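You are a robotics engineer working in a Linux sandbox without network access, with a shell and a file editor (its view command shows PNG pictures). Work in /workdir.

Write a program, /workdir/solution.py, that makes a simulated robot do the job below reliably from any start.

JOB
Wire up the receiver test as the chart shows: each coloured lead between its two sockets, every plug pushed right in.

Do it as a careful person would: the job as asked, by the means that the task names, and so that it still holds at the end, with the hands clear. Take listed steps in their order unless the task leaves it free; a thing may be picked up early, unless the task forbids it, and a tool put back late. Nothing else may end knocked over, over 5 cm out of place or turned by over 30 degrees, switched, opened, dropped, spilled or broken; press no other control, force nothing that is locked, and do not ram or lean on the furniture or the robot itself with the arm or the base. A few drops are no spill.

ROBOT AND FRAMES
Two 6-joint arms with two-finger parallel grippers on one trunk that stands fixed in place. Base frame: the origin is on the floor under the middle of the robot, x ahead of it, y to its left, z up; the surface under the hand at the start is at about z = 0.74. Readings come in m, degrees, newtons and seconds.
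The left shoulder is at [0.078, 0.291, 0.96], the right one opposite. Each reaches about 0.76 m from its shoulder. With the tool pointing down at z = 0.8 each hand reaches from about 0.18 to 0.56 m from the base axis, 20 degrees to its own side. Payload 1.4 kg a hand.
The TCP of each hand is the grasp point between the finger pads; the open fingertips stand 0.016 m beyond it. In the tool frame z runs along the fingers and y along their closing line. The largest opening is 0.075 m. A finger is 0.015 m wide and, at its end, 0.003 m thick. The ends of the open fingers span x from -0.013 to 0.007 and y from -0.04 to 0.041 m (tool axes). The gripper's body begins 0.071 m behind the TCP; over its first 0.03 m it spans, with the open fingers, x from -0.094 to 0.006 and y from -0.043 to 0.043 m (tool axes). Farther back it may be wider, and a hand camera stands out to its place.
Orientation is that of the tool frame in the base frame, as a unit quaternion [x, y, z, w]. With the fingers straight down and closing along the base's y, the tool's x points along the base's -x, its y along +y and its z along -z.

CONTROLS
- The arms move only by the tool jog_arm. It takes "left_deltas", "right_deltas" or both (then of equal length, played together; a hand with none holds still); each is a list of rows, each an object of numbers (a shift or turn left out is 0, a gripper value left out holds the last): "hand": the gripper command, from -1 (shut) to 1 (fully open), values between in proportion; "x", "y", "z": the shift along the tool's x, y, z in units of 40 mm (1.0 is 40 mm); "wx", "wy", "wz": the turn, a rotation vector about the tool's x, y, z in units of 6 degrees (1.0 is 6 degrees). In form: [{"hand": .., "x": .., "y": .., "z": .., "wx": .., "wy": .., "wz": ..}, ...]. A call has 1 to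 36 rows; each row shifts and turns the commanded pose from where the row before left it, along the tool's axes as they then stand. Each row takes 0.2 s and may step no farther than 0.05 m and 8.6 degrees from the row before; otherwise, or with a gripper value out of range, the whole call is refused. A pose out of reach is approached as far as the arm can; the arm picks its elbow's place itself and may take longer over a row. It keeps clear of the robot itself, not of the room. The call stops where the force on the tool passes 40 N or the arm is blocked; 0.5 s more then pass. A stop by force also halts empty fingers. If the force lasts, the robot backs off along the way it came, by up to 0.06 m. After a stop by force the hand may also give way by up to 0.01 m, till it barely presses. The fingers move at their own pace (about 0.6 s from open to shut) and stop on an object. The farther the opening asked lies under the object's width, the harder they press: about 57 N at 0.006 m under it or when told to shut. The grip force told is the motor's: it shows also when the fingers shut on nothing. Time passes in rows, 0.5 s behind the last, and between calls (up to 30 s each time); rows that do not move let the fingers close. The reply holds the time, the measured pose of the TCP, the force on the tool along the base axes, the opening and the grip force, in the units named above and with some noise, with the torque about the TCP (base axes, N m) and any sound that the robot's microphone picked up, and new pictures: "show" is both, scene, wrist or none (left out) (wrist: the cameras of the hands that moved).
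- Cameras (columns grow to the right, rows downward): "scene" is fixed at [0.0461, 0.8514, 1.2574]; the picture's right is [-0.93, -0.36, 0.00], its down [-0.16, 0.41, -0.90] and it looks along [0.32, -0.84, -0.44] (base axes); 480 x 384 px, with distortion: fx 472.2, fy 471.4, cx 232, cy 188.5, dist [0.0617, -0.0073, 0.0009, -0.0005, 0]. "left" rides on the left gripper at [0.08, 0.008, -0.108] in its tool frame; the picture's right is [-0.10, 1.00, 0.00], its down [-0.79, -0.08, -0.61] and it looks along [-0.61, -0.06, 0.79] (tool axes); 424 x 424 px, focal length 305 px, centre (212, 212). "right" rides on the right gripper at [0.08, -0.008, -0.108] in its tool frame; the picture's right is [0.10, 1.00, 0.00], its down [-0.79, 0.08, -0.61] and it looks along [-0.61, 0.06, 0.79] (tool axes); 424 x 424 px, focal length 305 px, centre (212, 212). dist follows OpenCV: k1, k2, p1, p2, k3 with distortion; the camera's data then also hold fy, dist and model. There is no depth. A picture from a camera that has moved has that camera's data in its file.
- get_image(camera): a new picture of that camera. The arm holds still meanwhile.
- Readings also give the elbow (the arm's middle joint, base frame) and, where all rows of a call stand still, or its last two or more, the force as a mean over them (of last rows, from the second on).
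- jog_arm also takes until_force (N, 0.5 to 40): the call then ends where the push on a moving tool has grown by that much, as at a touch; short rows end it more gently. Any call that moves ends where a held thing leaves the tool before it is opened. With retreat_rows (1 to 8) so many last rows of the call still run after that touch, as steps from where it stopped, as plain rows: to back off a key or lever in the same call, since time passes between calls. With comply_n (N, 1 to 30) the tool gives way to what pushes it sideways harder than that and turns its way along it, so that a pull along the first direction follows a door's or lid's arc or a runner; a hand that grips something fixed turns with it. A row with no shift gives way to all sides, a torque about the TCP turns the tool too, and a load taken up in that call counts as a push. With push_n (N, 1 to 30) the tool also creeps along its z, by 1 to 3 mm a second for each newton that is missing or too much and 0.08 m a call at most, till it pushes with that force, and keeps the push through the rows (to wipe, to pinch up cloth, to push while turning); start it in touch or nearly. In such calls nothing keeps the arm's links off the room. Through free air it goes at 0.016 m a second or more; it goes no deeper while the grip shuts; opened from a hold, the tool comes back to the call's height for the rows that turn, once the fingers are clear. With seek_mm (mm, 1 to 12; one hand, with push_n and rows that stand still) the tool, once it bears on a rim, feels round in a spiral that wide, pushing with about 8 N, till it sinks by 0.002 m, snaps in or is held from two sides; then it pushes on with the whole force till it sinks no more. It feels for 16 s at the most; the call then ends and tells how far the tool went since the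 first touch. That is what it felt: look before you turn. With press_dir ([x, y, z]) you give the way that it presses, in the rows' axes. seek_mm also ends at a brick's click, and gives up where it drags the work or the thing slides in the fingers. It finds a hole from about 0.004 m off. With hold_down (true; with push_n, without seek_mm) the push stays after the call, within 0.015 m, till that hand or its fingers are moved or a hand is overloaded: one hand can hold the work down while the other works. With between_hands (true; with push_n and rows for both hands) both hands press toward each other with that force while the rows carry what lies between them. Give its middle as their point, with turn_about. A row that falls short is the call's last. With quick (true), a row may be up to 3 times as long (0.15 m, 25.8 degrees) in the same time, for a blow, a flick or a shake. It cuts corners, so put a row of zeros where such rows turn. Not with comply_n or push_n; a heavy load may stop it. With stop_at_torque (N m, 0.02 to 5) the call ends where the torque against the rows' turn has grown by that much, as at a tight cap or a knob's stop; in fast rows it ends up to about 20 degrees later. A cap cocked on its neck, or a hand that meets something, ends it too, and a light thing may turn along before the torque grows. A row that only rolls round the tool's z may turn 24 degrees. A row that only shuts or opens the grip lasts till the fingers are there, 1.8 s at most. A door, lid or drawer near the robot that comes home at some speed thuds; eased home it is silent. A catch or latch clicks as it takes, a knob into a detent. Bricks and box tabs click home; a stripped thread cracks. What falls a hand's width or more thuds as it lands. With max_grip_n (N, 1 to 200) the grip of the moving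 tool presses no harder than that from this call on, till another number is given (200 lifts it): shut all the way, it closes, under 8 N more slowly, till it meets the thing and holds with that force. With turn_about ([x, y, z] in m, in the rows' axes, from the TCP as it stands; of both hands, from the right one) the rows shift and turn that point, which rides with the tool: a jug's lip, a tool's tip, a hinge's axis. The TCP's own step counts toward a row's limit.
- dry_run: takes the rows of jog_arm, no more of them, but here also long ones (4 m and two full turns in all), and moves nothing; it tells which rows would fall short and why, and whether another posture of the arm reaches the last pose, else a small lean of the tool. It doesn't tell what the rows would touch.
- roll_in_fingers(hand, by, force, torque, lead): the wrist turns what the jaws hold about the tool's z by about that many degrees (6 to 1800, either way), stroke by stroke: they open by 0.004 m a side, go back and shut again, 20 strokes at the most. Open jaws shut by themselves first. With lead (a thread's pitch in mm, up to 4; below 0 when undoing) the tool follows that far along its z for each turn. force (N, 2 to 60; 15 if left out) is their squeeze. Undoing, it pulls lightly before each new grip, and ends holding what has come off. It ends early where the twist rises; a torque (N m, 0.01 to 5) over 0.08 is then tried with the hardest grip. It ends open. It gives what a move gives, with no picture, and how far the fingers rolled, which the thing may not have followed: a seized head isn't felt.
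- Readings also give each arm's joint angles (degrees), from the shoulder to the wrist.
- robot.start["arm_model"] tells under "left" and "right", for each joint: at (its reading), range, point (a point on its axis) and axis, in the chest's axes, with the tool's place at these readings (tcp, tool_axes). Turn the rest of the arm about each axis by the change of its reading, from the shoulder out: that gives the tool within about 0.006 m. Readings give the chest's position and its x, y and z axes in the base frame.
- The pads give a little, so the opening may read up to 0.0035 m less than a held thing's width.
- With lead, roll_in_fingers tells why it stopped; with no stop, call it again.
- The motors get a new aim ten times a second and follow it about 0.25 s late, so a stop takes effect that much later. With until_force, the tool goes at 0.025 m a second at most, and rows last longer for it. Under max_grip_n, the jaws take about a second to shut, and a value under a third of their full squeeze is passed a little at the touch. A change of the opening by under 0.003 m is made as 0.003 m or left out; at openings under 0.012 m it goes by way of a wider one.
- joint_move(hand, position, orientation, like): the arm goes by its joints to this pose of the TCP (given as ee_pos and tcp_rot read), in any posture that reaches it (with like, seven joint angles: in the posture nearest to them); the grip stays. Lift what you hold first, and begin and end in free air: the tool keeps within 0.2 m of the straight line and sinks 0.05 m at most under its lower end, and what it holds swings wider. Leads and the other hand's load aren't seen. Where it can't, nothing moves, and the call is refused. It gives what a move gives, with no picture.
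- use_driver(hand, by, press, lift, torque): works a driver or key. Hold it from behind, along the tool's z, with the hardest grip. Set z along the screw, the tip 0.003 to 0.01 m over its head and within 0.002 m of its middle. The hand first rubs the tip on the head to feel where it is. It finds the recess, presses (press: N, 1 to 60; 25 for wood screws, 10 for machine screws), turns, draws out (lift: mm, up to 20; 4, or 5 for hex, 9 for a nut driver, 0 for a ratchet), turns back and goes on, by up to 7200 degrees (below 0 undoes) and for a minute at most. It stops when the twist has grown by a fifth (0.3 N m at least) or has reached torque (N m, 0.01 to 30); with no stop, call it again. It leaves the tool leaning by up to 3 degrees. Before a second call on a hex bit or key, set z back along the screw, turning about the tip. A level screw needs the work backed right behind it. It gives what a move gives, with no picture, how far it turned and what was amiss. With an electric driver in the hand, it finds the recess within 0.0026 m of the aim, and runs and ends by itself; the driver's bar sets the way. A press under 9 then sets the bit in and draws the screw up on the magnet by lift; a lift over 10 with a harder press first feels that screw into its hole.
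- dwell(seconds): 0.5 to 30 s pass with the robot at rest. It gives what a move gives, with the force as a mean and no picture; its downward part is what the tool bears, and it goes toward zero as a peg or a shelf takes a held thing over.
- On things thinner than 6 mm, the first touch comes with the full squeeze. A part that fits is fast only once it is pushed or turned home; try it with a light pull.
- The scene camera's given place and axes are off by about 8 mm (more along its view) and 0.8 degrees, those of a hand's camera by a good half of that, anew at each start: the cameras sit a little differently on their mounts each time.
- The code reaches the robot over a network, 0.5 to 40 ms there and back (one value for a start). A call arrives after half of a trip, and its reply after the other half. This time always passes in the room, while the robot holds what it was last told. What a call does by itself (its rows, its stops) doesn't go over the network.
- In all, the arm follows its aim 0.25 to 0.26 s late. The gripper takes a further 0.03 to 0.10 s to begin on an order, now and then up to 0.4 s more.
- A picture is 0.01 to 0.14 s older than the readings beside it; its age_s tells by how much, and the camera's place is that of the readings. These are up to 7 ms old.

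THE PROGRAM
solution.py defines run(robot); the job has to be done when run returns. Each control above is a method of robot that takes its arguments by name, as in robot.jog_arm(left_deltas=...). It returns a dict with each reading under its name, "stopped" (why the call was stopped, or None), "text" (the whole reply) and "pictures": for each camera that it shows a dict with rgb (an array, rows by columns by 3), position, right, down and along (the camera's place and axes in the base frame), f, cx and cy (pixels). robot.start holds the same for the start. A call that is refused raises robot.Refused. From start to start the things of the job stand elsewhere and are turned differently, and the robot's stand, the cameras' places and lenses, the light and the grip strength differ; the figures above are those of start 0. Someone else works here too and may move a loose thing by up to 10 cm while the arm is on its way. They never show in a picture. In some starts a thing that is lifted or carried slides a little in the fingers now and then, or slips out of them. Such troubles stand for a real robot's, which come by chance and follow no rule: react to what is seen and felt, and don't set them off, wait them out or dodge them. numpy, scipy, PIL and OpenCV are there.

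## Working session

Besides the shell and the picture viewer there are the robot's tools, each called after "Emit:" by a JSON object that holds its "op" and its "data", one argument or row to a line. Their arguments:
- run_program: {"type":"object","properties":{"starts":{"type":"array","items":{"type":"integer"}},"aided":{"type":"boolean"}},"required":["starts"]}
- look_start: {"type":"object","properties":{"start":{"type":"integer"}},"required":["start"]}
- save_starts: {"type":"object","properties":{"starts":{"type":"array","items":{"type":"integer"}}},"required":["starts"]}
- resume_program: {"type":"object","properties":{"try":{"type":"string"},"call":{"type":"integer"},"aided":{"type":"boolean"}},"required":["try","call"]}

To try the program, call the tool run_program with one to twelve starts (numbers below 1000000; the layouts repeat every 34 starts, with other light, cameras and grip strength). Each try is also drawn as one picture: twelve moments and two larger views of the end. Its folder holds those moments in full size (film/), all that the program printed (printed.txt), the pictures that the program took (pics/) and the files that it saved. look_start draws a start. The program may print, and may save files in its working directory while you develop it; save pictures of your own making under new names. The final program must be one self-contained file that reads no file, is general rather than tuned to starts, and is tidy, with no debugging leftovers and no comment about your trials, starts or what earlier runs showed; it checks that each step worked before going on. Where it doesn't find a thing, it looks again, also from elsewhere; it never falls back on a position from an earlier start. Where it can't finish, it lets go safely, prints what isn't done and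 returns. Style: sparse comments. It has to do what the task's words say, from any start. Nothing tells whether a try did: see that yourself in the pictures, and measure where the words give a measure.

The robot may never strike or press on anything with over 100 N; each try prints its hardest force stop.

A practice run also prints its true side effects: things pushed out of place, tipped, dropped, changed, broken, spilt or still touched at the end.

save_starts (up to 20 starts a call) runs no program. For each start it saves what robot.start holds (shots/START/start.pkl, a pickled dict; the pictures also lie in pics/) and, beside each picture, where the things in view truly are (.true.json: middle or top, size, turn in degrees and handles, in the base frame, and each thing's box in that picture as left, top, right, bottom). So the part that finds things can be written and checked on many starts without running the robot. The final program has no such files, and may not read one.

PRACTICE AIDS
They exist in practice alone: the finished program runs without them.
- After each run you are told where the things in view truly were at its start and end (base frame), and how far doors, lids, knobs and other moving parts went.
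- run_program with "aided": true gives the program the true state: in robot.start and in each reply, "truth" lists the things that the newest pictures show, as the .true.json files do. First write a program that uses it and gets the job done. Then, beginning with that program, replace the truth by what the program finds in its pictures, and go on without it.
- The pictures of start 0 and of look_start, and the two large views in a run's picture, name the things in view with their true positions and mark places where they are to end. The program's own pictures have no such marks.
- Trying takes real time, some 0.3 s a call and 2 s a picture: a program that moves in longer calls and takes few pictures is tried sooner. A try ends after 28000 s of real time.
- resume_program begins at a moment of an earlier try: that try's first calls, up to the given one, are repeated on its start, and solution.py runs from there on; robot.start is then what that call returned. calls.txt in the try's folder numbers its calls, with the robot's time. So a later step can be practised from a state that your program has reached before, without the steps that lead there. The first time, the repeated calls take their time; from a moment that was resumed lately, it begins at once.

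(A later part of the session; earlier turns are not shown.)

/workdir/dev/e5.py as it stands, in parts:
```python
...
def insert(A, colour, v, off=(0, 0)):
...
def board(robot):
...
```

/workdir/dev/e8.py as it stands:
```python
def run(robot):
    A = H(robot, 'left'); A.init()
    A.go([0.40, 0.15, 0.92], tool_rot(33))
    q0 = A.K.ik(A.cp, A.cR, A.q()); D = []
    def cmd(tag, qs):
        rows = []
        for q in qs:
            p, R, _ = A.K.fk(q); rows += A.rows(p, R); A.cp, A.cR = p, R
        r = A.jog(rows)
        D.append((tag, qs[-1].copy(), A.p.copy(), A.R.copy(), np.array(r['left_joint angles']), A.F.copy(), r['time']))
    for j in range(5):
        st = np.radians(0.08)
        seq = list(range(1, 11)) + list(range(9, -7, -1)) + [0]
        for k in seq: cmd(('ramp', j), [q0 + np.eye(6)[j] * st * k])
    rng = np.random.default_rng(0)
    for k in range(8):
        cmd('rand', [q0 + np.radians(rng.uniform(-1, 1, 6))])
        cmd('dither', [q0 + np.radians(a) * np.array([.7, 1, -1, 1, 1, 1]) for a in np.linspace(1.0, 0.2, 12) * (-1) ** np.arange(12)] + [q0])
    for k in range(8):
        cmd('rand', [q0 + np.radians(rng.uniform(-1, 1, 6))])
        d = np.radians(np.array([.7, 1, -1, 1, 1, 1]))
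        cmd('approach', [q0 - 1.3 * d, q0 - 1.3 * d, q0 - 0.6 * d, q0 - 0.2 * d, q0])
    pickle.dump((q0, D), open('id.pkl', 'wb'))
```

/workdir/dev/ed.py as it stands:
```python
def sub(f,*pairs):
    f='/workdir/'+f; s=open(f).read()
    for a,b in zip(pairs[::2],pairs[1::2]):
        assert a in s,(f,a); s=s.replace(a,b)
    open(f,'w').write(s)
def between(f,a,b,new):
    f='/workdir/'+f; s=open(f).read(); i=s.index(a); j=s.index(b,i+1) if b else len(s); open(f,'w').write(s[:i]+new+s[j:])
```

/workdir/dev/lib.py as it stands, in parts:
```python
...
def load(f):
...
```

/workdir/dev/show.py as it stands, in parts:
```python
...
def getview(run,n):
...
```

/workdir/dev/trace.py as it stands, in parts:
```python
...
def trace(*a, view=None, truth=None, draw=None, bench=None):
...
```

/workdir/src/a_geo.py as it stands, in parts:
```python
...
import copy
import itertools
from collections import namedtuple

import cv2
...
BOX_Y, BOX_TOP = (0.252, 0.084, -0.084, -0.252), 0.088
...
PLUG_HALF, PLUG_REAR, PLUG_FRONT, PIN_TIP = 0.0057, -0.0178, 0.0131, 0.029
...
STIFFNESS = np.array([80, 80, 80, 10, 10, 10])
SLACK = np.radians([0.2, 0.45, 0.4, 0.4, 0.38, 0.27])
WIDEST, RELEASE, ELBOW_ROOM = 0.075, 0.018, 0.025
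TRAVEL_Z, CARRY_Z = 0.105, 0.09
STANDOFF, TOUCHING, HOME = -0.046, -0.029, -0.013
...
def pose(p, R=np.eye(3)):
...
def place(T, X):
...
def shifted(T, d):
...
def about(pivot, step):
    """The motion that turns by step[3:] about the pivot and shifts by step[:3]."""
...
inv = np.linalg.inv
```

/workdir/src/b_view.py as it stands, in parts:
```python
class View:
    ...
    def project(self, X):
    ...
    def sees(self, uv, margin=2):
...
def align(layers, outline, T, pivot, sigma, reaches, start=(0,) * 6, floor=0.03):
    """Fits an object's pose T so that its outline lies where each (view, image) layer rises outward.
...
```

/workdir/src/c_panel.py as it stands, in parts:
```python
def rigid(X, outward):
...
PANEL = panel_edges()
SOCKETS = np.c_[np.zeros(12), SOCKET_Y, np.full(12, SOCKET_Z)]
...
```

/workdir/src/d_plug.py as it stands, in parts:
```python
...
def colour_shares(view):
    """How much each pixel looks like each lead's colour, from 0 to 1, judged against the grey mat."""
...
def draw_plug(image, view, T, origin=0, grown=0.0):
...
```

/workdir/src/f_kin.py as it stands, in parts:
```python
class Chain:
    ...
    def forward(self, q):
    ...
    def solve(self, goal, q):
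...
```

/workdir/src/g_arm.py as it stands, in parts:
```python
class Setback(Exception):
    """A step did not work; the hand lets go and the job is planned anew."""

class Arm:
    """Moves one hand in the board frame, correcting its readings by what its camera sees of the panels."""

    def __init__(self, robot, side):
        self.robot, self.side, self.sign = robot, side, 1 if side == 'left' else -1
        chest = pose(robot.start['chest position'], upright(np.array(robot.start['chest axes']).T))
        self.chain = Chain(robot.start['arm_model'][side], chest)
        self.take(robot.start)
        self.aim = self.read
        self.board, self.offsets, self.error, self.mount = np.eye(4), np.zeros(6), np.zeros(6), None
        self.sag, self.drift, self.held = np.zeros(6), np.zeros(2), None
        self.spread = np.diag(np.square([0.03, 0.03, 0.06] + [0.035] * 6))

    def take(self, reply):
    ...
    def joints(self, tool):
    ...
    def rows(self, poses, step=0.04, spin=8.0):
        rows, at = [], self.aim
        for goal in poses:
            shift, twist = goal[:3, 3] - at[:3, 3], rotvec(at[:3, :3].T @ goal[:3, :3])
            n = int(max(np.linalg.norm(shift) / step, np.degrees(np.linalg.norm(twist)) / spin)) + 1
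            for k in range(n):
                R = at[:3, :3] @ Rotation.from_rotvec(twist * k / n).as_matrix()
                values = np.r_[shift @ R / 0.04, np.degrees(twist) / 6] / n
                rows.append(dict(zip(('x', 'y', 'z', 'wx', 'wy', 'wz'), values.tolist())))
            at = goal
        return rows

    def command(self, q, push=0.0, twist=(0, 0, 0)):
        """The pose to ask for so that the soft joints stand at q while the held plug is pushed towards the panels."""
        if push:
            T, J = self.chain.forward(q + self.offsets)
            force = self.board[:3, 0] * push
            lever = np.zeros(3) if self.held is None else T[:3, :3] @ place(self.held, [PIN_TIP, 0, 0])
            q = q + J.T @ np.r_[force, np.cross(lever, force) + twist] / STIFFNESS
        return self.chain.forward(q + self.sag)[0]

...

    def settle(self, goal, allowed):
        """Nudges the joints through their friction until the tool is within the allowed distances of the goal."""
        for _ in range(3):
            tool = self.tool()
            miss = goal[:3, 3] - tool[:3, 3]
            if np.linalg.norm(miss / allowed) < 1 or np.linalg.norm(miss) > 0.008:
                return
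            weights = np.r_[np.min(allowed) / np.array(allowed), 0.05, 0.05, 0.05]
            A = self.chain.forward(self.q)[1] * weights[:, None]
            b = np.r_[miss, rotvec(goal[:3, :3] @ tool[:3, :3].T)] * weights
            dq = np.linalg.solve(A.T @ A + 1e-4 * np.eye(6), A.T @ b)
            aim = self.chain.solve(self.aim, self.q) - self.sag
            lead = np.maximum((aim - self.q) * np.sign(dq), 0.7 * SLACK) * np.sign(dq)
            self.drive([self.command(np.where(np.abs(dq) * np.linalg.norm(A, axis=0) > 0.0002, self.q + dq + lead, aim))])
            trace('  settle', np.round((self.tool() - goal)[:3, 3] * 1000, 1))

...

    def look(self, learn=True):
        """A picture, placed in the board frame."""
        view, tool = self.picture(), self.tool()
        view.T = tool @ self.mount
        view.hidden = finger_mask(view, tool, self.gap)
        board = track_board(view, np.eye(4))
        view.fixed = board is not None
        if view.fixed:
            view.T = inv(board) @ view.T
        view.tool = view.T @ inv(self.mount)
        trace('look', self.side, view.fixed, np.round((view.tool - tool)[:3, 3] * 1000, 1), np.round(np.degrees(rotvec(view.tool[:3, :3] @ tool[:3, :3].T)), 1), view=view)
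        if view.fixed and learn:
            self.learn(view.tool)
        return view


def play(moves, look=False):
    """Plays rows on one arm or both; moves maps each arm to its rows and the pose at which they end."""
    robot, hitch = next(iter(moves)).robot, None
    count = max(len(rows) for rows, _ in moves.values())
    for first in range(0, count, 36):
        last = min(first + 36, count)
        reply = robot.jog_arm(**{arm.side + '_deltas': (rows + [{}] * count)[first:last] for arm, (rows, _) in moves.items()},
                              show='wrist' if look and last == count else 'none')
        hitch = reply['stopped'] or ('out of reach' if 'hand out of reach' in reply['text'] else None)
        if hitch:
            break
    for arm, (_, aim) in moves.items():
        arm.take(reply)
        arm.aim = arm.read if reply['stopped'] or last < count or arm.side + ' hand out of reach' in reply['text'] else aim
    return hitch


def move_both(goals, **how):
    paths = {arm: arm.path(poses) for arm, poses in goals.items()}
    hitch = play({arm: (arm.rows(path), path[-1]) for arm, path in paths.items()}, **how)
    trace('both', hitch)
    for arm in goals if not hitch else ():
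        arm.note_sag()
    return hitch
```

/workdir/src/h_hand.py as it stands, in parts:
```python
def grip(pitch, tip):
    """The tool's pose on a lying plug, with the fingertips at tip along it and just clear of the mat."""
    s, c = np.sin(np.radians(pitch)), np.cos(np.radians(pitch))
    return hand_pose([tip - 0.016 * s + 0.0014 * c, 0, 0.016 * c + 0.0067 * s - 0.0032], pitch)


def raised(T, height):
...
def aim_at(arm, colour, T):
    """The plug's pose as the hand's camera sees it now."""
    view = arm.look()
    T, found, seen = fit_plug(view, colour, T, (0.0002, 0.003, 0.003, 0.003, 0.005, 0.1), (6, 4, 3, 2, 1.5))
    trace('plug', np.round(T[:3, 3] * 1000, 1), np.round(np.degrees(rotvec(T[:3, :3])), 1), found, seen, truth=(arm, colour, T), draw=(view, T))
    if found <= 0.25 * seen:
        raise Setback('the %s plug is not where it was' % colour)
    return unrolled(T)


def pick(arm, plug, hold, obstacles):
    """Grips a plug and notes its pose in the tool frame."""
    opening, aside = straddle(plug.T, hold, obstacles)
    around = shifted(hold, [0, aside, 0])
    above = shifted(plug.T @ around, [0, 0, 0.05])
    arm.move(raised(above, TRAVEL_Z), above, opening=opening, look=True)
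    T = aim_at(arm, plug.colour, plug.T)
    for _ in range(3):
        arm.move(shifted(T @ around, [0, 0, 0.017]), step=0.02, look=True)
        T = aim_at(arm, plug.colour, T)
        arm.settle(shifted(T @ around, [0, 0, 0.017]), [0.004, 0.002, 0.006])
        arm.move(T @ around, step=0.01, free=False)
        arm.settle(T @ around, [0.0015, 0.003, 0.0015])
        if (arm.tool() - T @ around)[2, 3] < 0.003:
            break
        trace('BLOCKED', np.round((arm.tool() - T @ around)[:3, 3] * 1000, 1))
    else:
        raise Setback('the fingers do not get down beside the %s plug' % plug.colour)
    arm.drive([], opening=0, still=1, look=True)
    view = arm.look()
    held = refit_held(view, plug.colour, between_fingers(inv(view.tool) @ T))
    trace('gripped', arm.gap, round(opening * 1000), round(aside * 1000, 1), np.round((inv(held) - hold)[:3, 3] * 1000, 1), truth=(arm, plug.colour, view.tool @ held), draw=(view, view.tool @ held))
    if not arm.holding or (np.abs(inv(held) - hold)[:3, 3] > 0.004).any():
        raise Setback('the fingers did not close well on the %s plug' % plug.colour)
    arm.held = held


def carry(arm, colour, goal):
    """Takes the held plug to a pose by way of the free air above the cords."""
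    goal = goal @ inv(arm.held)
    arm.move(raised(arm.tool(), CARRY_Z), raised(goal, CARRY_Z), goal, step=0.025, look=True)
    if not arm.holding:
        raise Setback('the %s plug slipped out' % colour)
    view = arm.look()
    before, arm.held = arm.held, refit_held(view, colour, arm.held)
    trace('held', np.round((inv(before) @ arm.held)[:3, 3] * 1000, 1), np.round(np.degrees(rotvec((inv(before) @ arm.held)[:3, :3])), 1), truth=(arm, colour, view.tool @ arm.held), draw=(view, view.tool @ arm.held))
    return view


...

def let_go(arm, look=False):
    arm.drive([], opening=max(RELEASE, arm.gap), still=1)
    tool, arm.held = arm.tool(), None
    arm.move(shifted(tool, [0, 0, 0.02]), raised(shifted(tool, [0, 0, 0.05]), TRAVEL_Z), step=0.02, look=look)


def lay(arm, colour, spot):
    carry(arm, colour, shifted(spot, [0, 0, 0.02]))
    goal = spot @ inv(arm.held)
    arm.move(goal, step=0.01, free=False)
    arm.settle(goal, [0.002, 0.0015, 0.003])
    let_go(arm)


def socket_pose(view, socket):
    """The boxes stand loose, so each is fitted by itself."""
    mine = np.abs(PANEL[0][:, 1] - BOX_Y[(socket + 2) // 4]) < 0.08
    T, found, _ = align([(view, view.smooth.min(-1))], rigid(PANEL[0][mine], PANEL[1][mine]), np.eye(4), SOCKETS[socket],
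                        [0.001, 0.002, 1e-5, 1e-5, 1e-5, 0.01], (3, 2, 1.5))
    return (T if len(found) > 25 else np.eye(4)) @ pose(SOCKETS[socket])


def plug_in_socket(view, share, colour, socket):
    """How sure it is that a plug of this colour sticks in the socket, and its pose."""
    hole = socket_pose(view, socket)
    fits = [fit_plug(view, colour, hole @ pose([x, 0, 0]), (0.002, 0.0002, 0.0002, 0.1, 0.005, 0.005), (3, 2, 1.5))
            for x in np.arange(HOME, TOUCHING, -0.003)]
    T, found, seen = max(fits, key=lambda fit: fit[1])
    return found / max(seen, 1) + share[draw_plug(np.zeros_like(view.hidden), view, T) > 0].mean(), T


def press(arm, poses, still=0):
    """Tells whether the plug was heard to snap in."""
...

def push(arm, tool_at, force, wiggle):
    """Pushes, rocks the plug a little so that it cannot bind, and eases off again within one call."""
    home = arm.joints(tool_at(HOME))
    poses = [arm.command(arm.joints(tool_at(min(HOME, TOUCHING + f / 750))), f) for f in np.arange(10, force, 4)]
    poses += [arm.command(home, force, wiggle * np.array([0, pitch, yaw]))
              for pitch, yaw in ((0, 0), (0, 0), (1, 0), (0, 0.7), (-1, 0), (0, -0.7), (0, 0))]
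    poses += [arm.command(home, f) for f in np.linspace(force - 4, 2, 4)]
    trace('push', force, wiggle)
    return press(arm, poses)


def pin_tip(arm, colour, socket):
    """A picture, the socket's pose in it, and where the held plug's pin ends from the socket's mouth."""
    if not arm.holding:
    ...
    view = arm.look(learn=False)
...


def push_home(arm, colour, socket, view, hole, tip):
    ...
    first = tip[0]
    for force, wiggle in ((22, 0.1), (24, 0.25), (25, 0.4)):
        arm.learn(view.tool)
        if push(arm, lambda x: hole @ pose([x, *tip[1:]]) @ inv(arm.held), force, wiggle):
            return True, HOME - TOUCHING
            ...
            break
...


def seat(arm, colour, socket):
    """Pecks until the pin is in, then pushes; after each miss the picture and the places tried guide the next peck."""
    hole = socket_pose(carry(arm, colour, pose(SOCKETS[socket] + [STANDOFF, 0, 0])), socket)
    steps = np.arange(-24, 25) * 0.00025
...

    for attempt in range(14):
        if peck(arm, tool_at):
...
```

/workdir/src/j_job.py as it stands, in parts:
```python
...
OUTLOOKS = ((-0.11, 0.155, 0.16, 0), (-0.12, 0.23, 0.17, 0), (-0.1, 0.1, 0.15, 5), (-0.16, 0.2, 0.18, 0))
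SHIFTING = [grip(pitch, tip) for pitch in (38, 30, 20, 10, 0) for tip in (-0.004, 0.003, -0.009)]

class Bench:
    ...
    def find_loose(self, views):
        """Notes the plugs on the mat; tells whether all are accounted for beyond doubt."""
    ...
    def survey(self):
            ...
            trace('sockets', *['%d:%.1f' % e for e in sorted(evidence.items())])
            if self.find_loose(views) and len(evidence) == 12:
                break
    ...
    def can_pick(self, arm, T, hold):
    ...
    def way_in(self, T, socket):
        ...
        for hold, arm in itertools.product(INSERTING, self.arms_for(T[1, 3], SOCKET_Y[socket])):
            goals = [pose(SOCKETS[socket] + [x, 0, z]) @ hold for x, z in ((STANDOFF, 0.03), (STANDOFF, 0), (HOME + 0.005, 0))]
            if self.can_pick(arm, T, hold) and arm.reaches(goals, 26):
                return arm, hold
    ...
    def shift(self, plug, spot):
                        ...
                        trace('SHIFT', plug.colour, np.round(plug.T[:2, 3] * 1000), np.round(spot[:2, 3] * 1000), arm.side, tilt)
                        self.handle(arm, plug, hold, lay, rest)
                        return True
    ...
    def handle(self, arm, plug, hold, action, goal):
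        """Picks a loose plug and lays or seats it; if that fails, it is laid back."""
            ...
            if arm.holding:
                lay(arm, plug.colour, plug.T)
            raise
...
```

View /workdir/v/a.png

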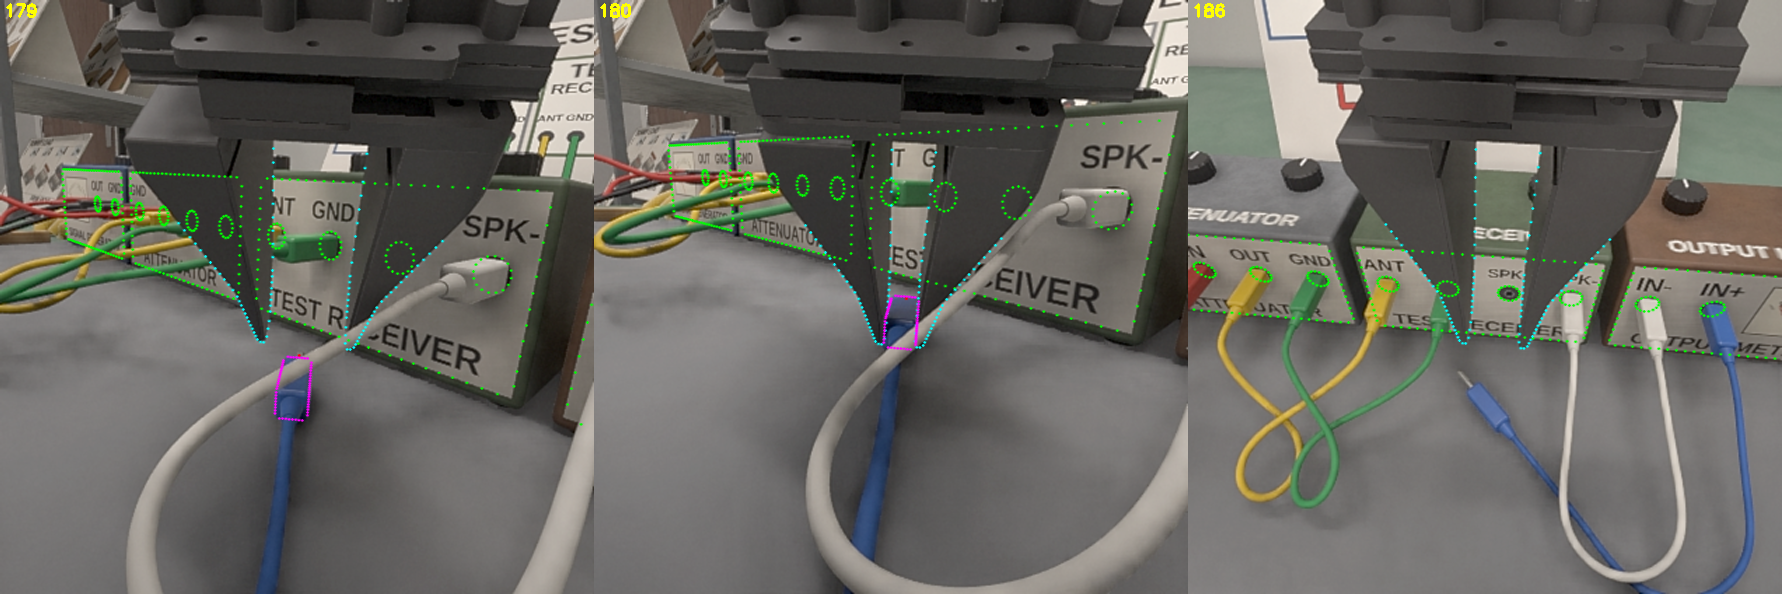

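```bash
cd /workdir && python3 - <<'P'
import sys; sys.path.insert(0,'dev')
from ed import *
sub('src/a_geo.py','import itertools\n','import itertools\nimport re\n',
'WIDEST, RELEASE','''ROW_KEYS, ROW_UNITS = ('x', 'y', 'z', 'wx', 'wy', 'wz'), np.repeat([0.04, np.radians(6)], 3)
CAMERA, BASE_FRONT = (0.08, 0, -0.108), 0.193
PUSH_FORCE = 22
WIDEST, RELEASE''')
sub('src/g_arm.py','class Arm:','''def off_base(T):
    """A commanded pose, moved ahead as far as it takes to keep a low hand camera off the robot's own base."""
    x, _, z = place(T, CAMERA)
    return shifted(T, [max(0, BASE_FRONT - x), 0, 0]) if T[2, 3] < 0.9 and z < T[2, 3] + 0.1 else T


class Arm:''',
'''        self.sag, self.drift, self.held = np.zeros(6), np.zeros(2), None
''','''        self.sag, self.lead, self.drift, self.held, self.lost = np.zeros(6), np.zeros(6), np.zeros(2), None, False
''',
'''                values = np.r_[shift @ R / 0.04, np.degrees(twist) / 6] / n
                rows.append(dict(zip(('x', 'y', 'z', 'wx', 'wy', 'wz'), values.tolist())))
''','''                rows.append(dict(zip(ROW_KEYS, (np.r_[shift @ R, twist] / ROW_UNITS / n).tolist())))
''')
between('src/g_arm.py','    def command(','    def settle','''    def follow(self, rows, short):
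        """Keeps track of the commanded pose; short is how far, in metres and degrees, the last row fell short."""
        for k, row in enumerate(rows, 1):
            step = np.array([row.get(key, 0) for key in ROW_KEYS]) * ROW_UNITS
            if k == len(rows) and short:
                length = np.linalg.norm(step[:3]) + 0.1 * np.linalg.norm(step[3:])
                step *= 1 - min(1, (float(short[0]) + 0.1 * np.radians(float(short[1]))) / (length + 1e-9))
            self.aim = self.aim @ about(np.zeros(3), step)

    def command(self, q, push=0.0):
        """The pose to ask for so that the soft joints stand at q while the held plug is pushed towards the panels."""
        if push:
            T, J = self.chain.forward(q + self.offsets)
            force = self.board[:3, 0] * push
            lever = np.zeros(3) if self.held is None else T[:3, :3] @ place(self.held, [PIN_TIP, 0, 0])
            q = q + J.T @ np.r_[force, np.cross(lever, force)] / STIFFNESS
        return off_base(self.chain.forward(q + self.sag)[0])

    def path(self, goals):
        qs = [self.q] + [self.joints(goal) for goal in goals]
        self.lead = np.clip(qs[-1] - qs[-2], -SLACK, SLACK)
        return [self.command(q) for q in qs[1:-1] + [qs[-1] + self.lead]]

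    def reaches(self, goals, push=0.0):
        qs = [self.joints(goal) for goal in goals]
        for q, goal in zip(qs, goals):
            true = self.chain.forward(q + self.offsets)[0][:3, 3] + self.error[:3]
            cramped = not np.allclose(self.command(q), self.chain.forward(q + self.sag)[0])
            if cramped or np.linalg.norm(true - (self.board @ goal)[:3, 3]) > 0.001:
                return False
        poses = [self.command(q) for q in qs] + [self.command(qs[-1], push)]
        try:
            reply = self.robot.dry_run(**{self.side + '_deltas': self.rows(poses, 1, 170)})
        except self.robot.Refused:
            return False
        trace('dry', self.side, np.round(goals[-1][:3, 3] * 1000), reply['text'].replace('\\n', ' ')[:260])
        return 'every row is in reach' in reply['text']

    def drive(self, poses, step=0.04, opening=None, look=False, still=0):
        """Runs through commanded poses; tells why it ended early, if it did."""
        rows = self.rows(poses, step) + [{} for _ in range(still)]
        if opening is not None:
            rows[0]['hand'] = 2 * opening / WIDEST - 1
        return play({self: rows}, look)

    def note_sag(self):
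        """Learns from a move that ended in free air how far the joints trail their command."""
        lag = self.chain.solve(self.aim, self.q) - self.sag - self.lead - self.q
        if self.lost or np.abs(lag).max() > 0.05:
            self.aim, self.lost = self.chain.forward(self.q + self.sag + self.lead)[0], False
            trace('RESYNC', self.side, np.round(np.degrees(lag), 1))
        else:
            self.sag = self.sag + 0.4 * np.clip(lag, -0.03, 0.03)
        trace('   lag', self.side, np.round(np.degrees(lag), 2), np.round(np.degrees(self.sag), 2))

    def move(self, *goals, free=True, **how):
        hitch = self.drive(self.path(goals), **how)
        trace('move', self.side, np.round(goals[-1][:3, 3] * 1000), 'off', np.round((self.tool() - goals[-1])[:3, 3] * 1000, 1), hitch)
        if hitch:
            raise Setback(hitch)
        if free:
            self.note_sag()

''')
sub('src/g_arm.py','''        for _ in range(3):
            tool = self.tool()
            miss = goal[:3, 3] - tool[:3, 3]
            if np.linalg.norm(miss / allowed) < 1 or np.linalg.norm(miss) > 0.008:
                return
''','''        spent = 0
        for _ in range(3):
            tool = self.tool()
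            miss = goal[:3, 3] - tool[:3, 3]
            spent += np.linalg.norm(miss)
            if np.linalg.norm(miss / allowed) < 1 or spent > 0.012:
                return
''','def look(self, learn=True):','def look(self, learn=True, within=1.0):',
'''        view.fixed = board is not None
''','''        view.fixed = board is not None and np.linalg.norm(place(board, tool[:3, 3]) - tool[:3, 3]) < within
''')
between('src/g_arm.py','def play(',None,'''def play(moves, look=False):
    """Plays each arm's rows together; tells why they ended early, if they did."""
    robot, count = next(iter(moves)).robot, max(map(len, moves.values()))
    for first in range(0, count, 36):
        last = min(first + 36, count)
        batch = {arm: (rows + [{}] * count)[first:last] for arm, rows in moves.items()}
        reply = robot.jog_arm(**{arm.side + '_deltas': rows for arm, rows in batch.items()},
                              show='wrist' if look and last == count else 'none')
        shorts = re.findall(r'(\\w+) hand out of reach.*?row (\\d+).*?short by ([\\d.]+) m and ([\\d.]+)', reply['text'])
        played = min([int(row) for _, row, _, _ in shorts] + [36])
        hitch = reply['stopped'] or ('a pose is out of reach' if 'hand out of reach' in reply['text'] else None)
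        for arm, rows in batch.items():
            arm.take(reply)
            arm.follow(rows[:played], next((short[2:] for short in shorts if short[0] == arm.side), None))
            arm.aim, arm.lost = arm.read if reply['stopped'] else arm.aim, arm.lost or bool(hitch)
        if hitch:
            return hitch
    return None


def move_both(goals, **how):
    hitch = play({arm: arm.rows(arm.path(poses)) for arm, poses in goals.items()}, **how)
    trace('both', hitch)
    for arm in goals if not hitch else ():
        arm.note_sag()
''')
sub('src/h_hand.py','0.016 * c + 0.0067 * s - 0.0032]','0.016 * c + max(0.0067 * s, -0.0043 * s) - 0.0032]',
'''    view = arm.look()
    held = refit_held''','''    view = arm.look(within=0.003)
    held = refit_held''',
'''    """Takes the held plug to a pose by way of the free air above the cords."""
    goal = goal @ inv(arm.held)
''','''    """Takes the hand with its plug to a pose by way of the free air above the cords."""
''',
'carry(arm, colour, pose(SOCKETS[socket] + [STANDOFF, 0, 0])), socket)','carry(arm, colour, pose(SOCKETS[socket] + [STANDOFF, 0, 0]) @ inv(arm.held)), socket)',
'range(14)','range(8)')
between('src/h_hand.py','def let_go','def plug_in_socket','''def let_go(arm, look=False):
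    arm.drive([arm.command(arm.q)])
    arm.drive([], opening=max(RELEASE, arm.gap), still=1)
    tool, arm.held = arm.tool(), None
    arm.move(shifted(tool, [0, 0, 0.02]), raised(shifted(tool, [0, 0, 0.05]), TRAVEL_Z), step=0.02, look=look)


def lay(arm, colour, goal):
    above = shifted(goal, [0, 0, 0.02])
    carry(arm, colour, above)
    arm.settle(above, [0.003, 0.0015, 0.004])
    arm.move(goal, step=0.01, free=False)
    let_go(arm)


def socket_pose(view, socket):
    """The boxes stand loose, so each is fitted by itself."""
    mine = np.abs(PANEL[0][:, 1] - BOX_Y[(socket + 2) // 4]) < 0.08
    best = 25, np.eye(4)
    for x in (0, -0.004, 0.004, -0.008, 0.008, -0.012):
        T, found, seen = align([(view, view.smooth.min(-1))], rigid(PANEL[0][mine], PANEL[1][mine]), pose([x, 0, 0]),
                               SOCKETS[socket], [0.001, 0.002, 1e-5, 1e-5, 1e-5, 0.01], (3, 2, 1.5))
        best = max(best, (len(found) - 6 * bool(x), T), key=lambda fit: fit[0])
        if len(found) > 0.5 * seen:
            break
    return best[1] @ pose(SOCKETS[socket])


''')
between('src/h_hand.py','def push(','def pin_tip','''def push(arm, hole, tip, rock):
    """Pushes the plug in, rocks it so that it cannot bind, and eases off again within one call."""
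    def command(x, force, pitch=0.0, yaw=0.0):
        plug = hole @ about([0.006, 0, 0], np.radians([0, 0, 0, 0, pitch, yaw])) @ pose([x, *tip[1:]])
        return arm.command(arm.joints(plug @ inv(arm.held)), force)

    poses = [command(min(HOME, TOUCHING + force / 750), force) for force in (10, 14, 18, PUSH_FORCE)]
    poses += [command(HOME, PUSH_FORCE, rock * np.sin(2 * a), rock * np.sin(a)) for a in np.linspace(0, 2 * np.pi, 13)]
    poses += [command(HOME, force) for force in (17, 12, 7, 2)]
    trace('push', PUSH_FORCE, rock)
    return press(arm, poses)


''')
sub('src/h_hand.py','for force, wiggle in ((22, 0.1), (24, 0.25), (25, 0.4)):','for rock in (0.9, 1.4, 2.0):',
'if push(arm, lambda x: hole @ pose([x, *tip[1:]]) @ inv(arm.held), force, wiggle):','if push(arm, hole, tip, rock):')
sub('src/j_job.py','if self.find_loose(views) and len(evidence) == 12:','if self.find_loose(views) and (self.loose or len(evidence) == 12):',
'''            goals = [pose(SOCKETS[socket] + [x, 0, z]) @ hold for x, z in ((STANDOFF, 0.03), (STANDOFF, 0), (HOME + 0.005, 0))]
            if self.can_pick(arm, T, hold) and arm.reaches(goals, 26):''','''            goals = [pose(SOCKETS[socket] + d) @ hold for d in ([TOUCHING - 0.004, 0, 0.03], [HOME + 0.005, 0, 0])]
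            if self.can_pick(arm, T, hold) and arm.reaches(goals, PUSH_FORCE + 2):''',
'self.handle(arm, plug, hold, lay, rest)','self.handle(arm, plug, hold, lay, rest @ hold)',
'lay(arm, plug.colour, plug.T)','lay(arm, plug.colour, shifted(plug.T @ hold, [0, 0, 0.003]))',
'(38, 30, 20, 10, 0)','(38, 30, 20, 10, 0, -12)')
P
cat > dev/t24.py <<'P'
import sys; sys.path.insert(0,'dev')
from show import *
import lib; lib.trace=lambda *a,**k:None
names='red black black red yellow green yellow green blue white white blue'.split()
R={}
for run in sorted(sum([glob.glob('runs/'+g) for g in sys.argv[1:]],[])):
    pend=[]; views=[]
    for l in open(run+'/log.txt'):
        w=l.split()
        if len(w)<3: continue
        if w[2]=='look': pend.append((int(w[-1][1:]),w[4]=='True'))
        if w[2]=='survey': views+=pend[-2:]
        if w[2]=='STEP':
            S=pickle.load(open(run+'/state%02d.pkl'%int(w[3]),'rb'))
            for n,fx in views[:6] if int(w[3])%4==0 or len(S['home'])==12 else []:
                v=getview(run,n); sh=colour_shares(v)
                for s in (1,2,9,10,4,11):
                    if not fx or not v.sees(v.project(SOCKETS[s]+[[0,0,0],[-.04,0,0]]),10).all(): continue
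                    sure,T=plug_in_socket(v,sh[names[s]],names[s],s)
                    m=draw_plug(np.zeros_like(v.hidden),v,T); ring=(cv2.dilate(m,np.ones((11,11)))-cv2.dilate(m,np.ones((3,3))))>0
                    fill=sh[names[s]][m>0].mean(); rg=sh[names[s]][ring].mean()
                    R.setdefault((names[s],s in S['home']),[]).append((sure-fill,fill,rg,sure,sure-0.7*rg))
            views=[]
for k in sorted(R):
    a=np.array(R[k]); print(k,len(a),*[np.round(np.percentile(a[:,i],[0,3,50,97,100]),2) for i in range(5)])
P
time python3 dev/t24.py '022_start[4-6]*' 022_start34
```

```text
('black', False) 85 [0.18 0.2  0.25 0.38 0.4 ] [0.07 0.08 0.22 0.35 0.4 ] [0.04 0.05 0.18 0.42 0.51] [0.32 0.33 0.48 0.68 0.73] [0.16 0.2  0.34 0.57 0.65]
('black', True) 94 [0.53 0.56 0.68 0.81 0.83] [0.78 0.8  0.91 0.99 1.  ] [0.12 0.14 0.29 0.59 0.65] [1.42 1.44 1.6  1.71 1.77] [1.18 1.19 1.38 1.5  1.53]
('blue', False) 106 [0.   0.   0.08 0.23 0.3 ] [0. 0. 0. 0. 0.] [0. 0. 0. 0. 0.] [0.   0.   0.08 0.23 0.3 ] [-0.   -0.    0.08  0.23  0.3 ]
('blue', True) 31 [0.2  0.48 0.71 0.83 0.85] [0.77 0.81 0.88 0.92 0.93] [0.06 0.06 0.07 0.1  0.19] [0.97 1.34 1.61 1.73 1.75] [0.84 1.27 1.56 1.67 1.7 ]
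('white', False) 104 [0.13 0.13 0.18 0.27 0.41] [0.   0.   0.17 0.61 0.66] [0.01 0.01 0.22 0.65 0.7 ] [0.14 0.17 0.38 0.82 0.88] [0.09 0.11 0.2  0.42 0.6 ]
('white', True) 80 [0.42 0.54 0.7  0.92 0.93] [0.67 0.68 0.8  0.93 0.93] [0.04 0.04 0.12 0.46 0.53] [1.21 1.3  1.51 1.71 1.8 ] [1.09 1.14 1.4  1.63 1.69]
('yellow', False) 26 [0.   0.   0.03 0.12 0.18] [0.04 0.04 0.07 0.1  0.1 ] [0.03 0.04 0.06 0.09 0.09] [0.04 0.05 0.1  0.2  0.28] [0.01 0.02 0.06 0.15 0.22]
('yellow', True) 120 [0.15 0.24 0.55 0.73 0.77] [0.84 0.86 0.89 0.91 0.91] [0.13 0.14 0.16 0.19 0.2 ] [0.99 1.12 1.43 1.62 1.66] [0.86 1.   1.32 1.51 1.55]
real	0m45.453s
user	0m44.740s
sys	0m0.736s
```

```bash
cd /workdir; ls; ls src dev; wc -l src/*; cat build.py
```

```text
build.py
dev
mont.py
pics
runs
shots
solution.py
src
start0
v
dev:
am0.py
ba.pkl
base.py
cal.pkl
cal.py
cal2.py
ctl0.py
e1.py
e10.py
e11.py
e12.py
e13.py
e2.py
e3.py
e4.py
e5.py
e6.py
e7.py
e8.py
e9.py
ed.py
fing.pkl
fixstat.py
kin0.py
lg.sh
lib.py
pushes.py
show.py
sm.sh
t1.py
t10.pkl
t10.py
t11.py
t12.py
t13.py
t14.py
t2.py
t20.py
t21.py
t22.py
t23.py
t24.py
t25.py
t26.py
t3.py
t4.py
t5.py
t6.py
t7.py
t8.pkl
t8.py
t9.py
trace.py
util.py
vis0.py

src:
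a_geo.py
b_view.py
c_panel.py
d_plug.py
e_chart.py
f_kin.py
g_arm.py
h_hand.py
j_job.py
   89 src/a_geo.py
   88 src/b_view.py
  131 src/c_panel.py
  127 src/d_plug.py
   34 src/e_chart.py
   30 src/f_kin.py
  191 src/g_arm.py
  222 src/h_hand.py
  278 src/j_job.py
 1190 total
import sys, glob, re
s=''.join(open(f).read() for f in sorted(glob.glob('/workdir/src/[a-y]_*.py')))
if sys.argv[1]=='final':
    s=''.join(l for l in s.splitlines(True) if not l.lstrip().startswith('trace('))
else:
    res=repr(open(sys.argv[2],'rb').read()) if len(sys.argv)>2 else 'None'
    s+='\nMAX_STEPS = %s\nRESUME = %s\n'%(sys.argv[1],res)+open('/workdir/dev/trace.py').read()
compile(s,'solution.py','exec'); open('/workdir/solution.py','w').write(s)
```

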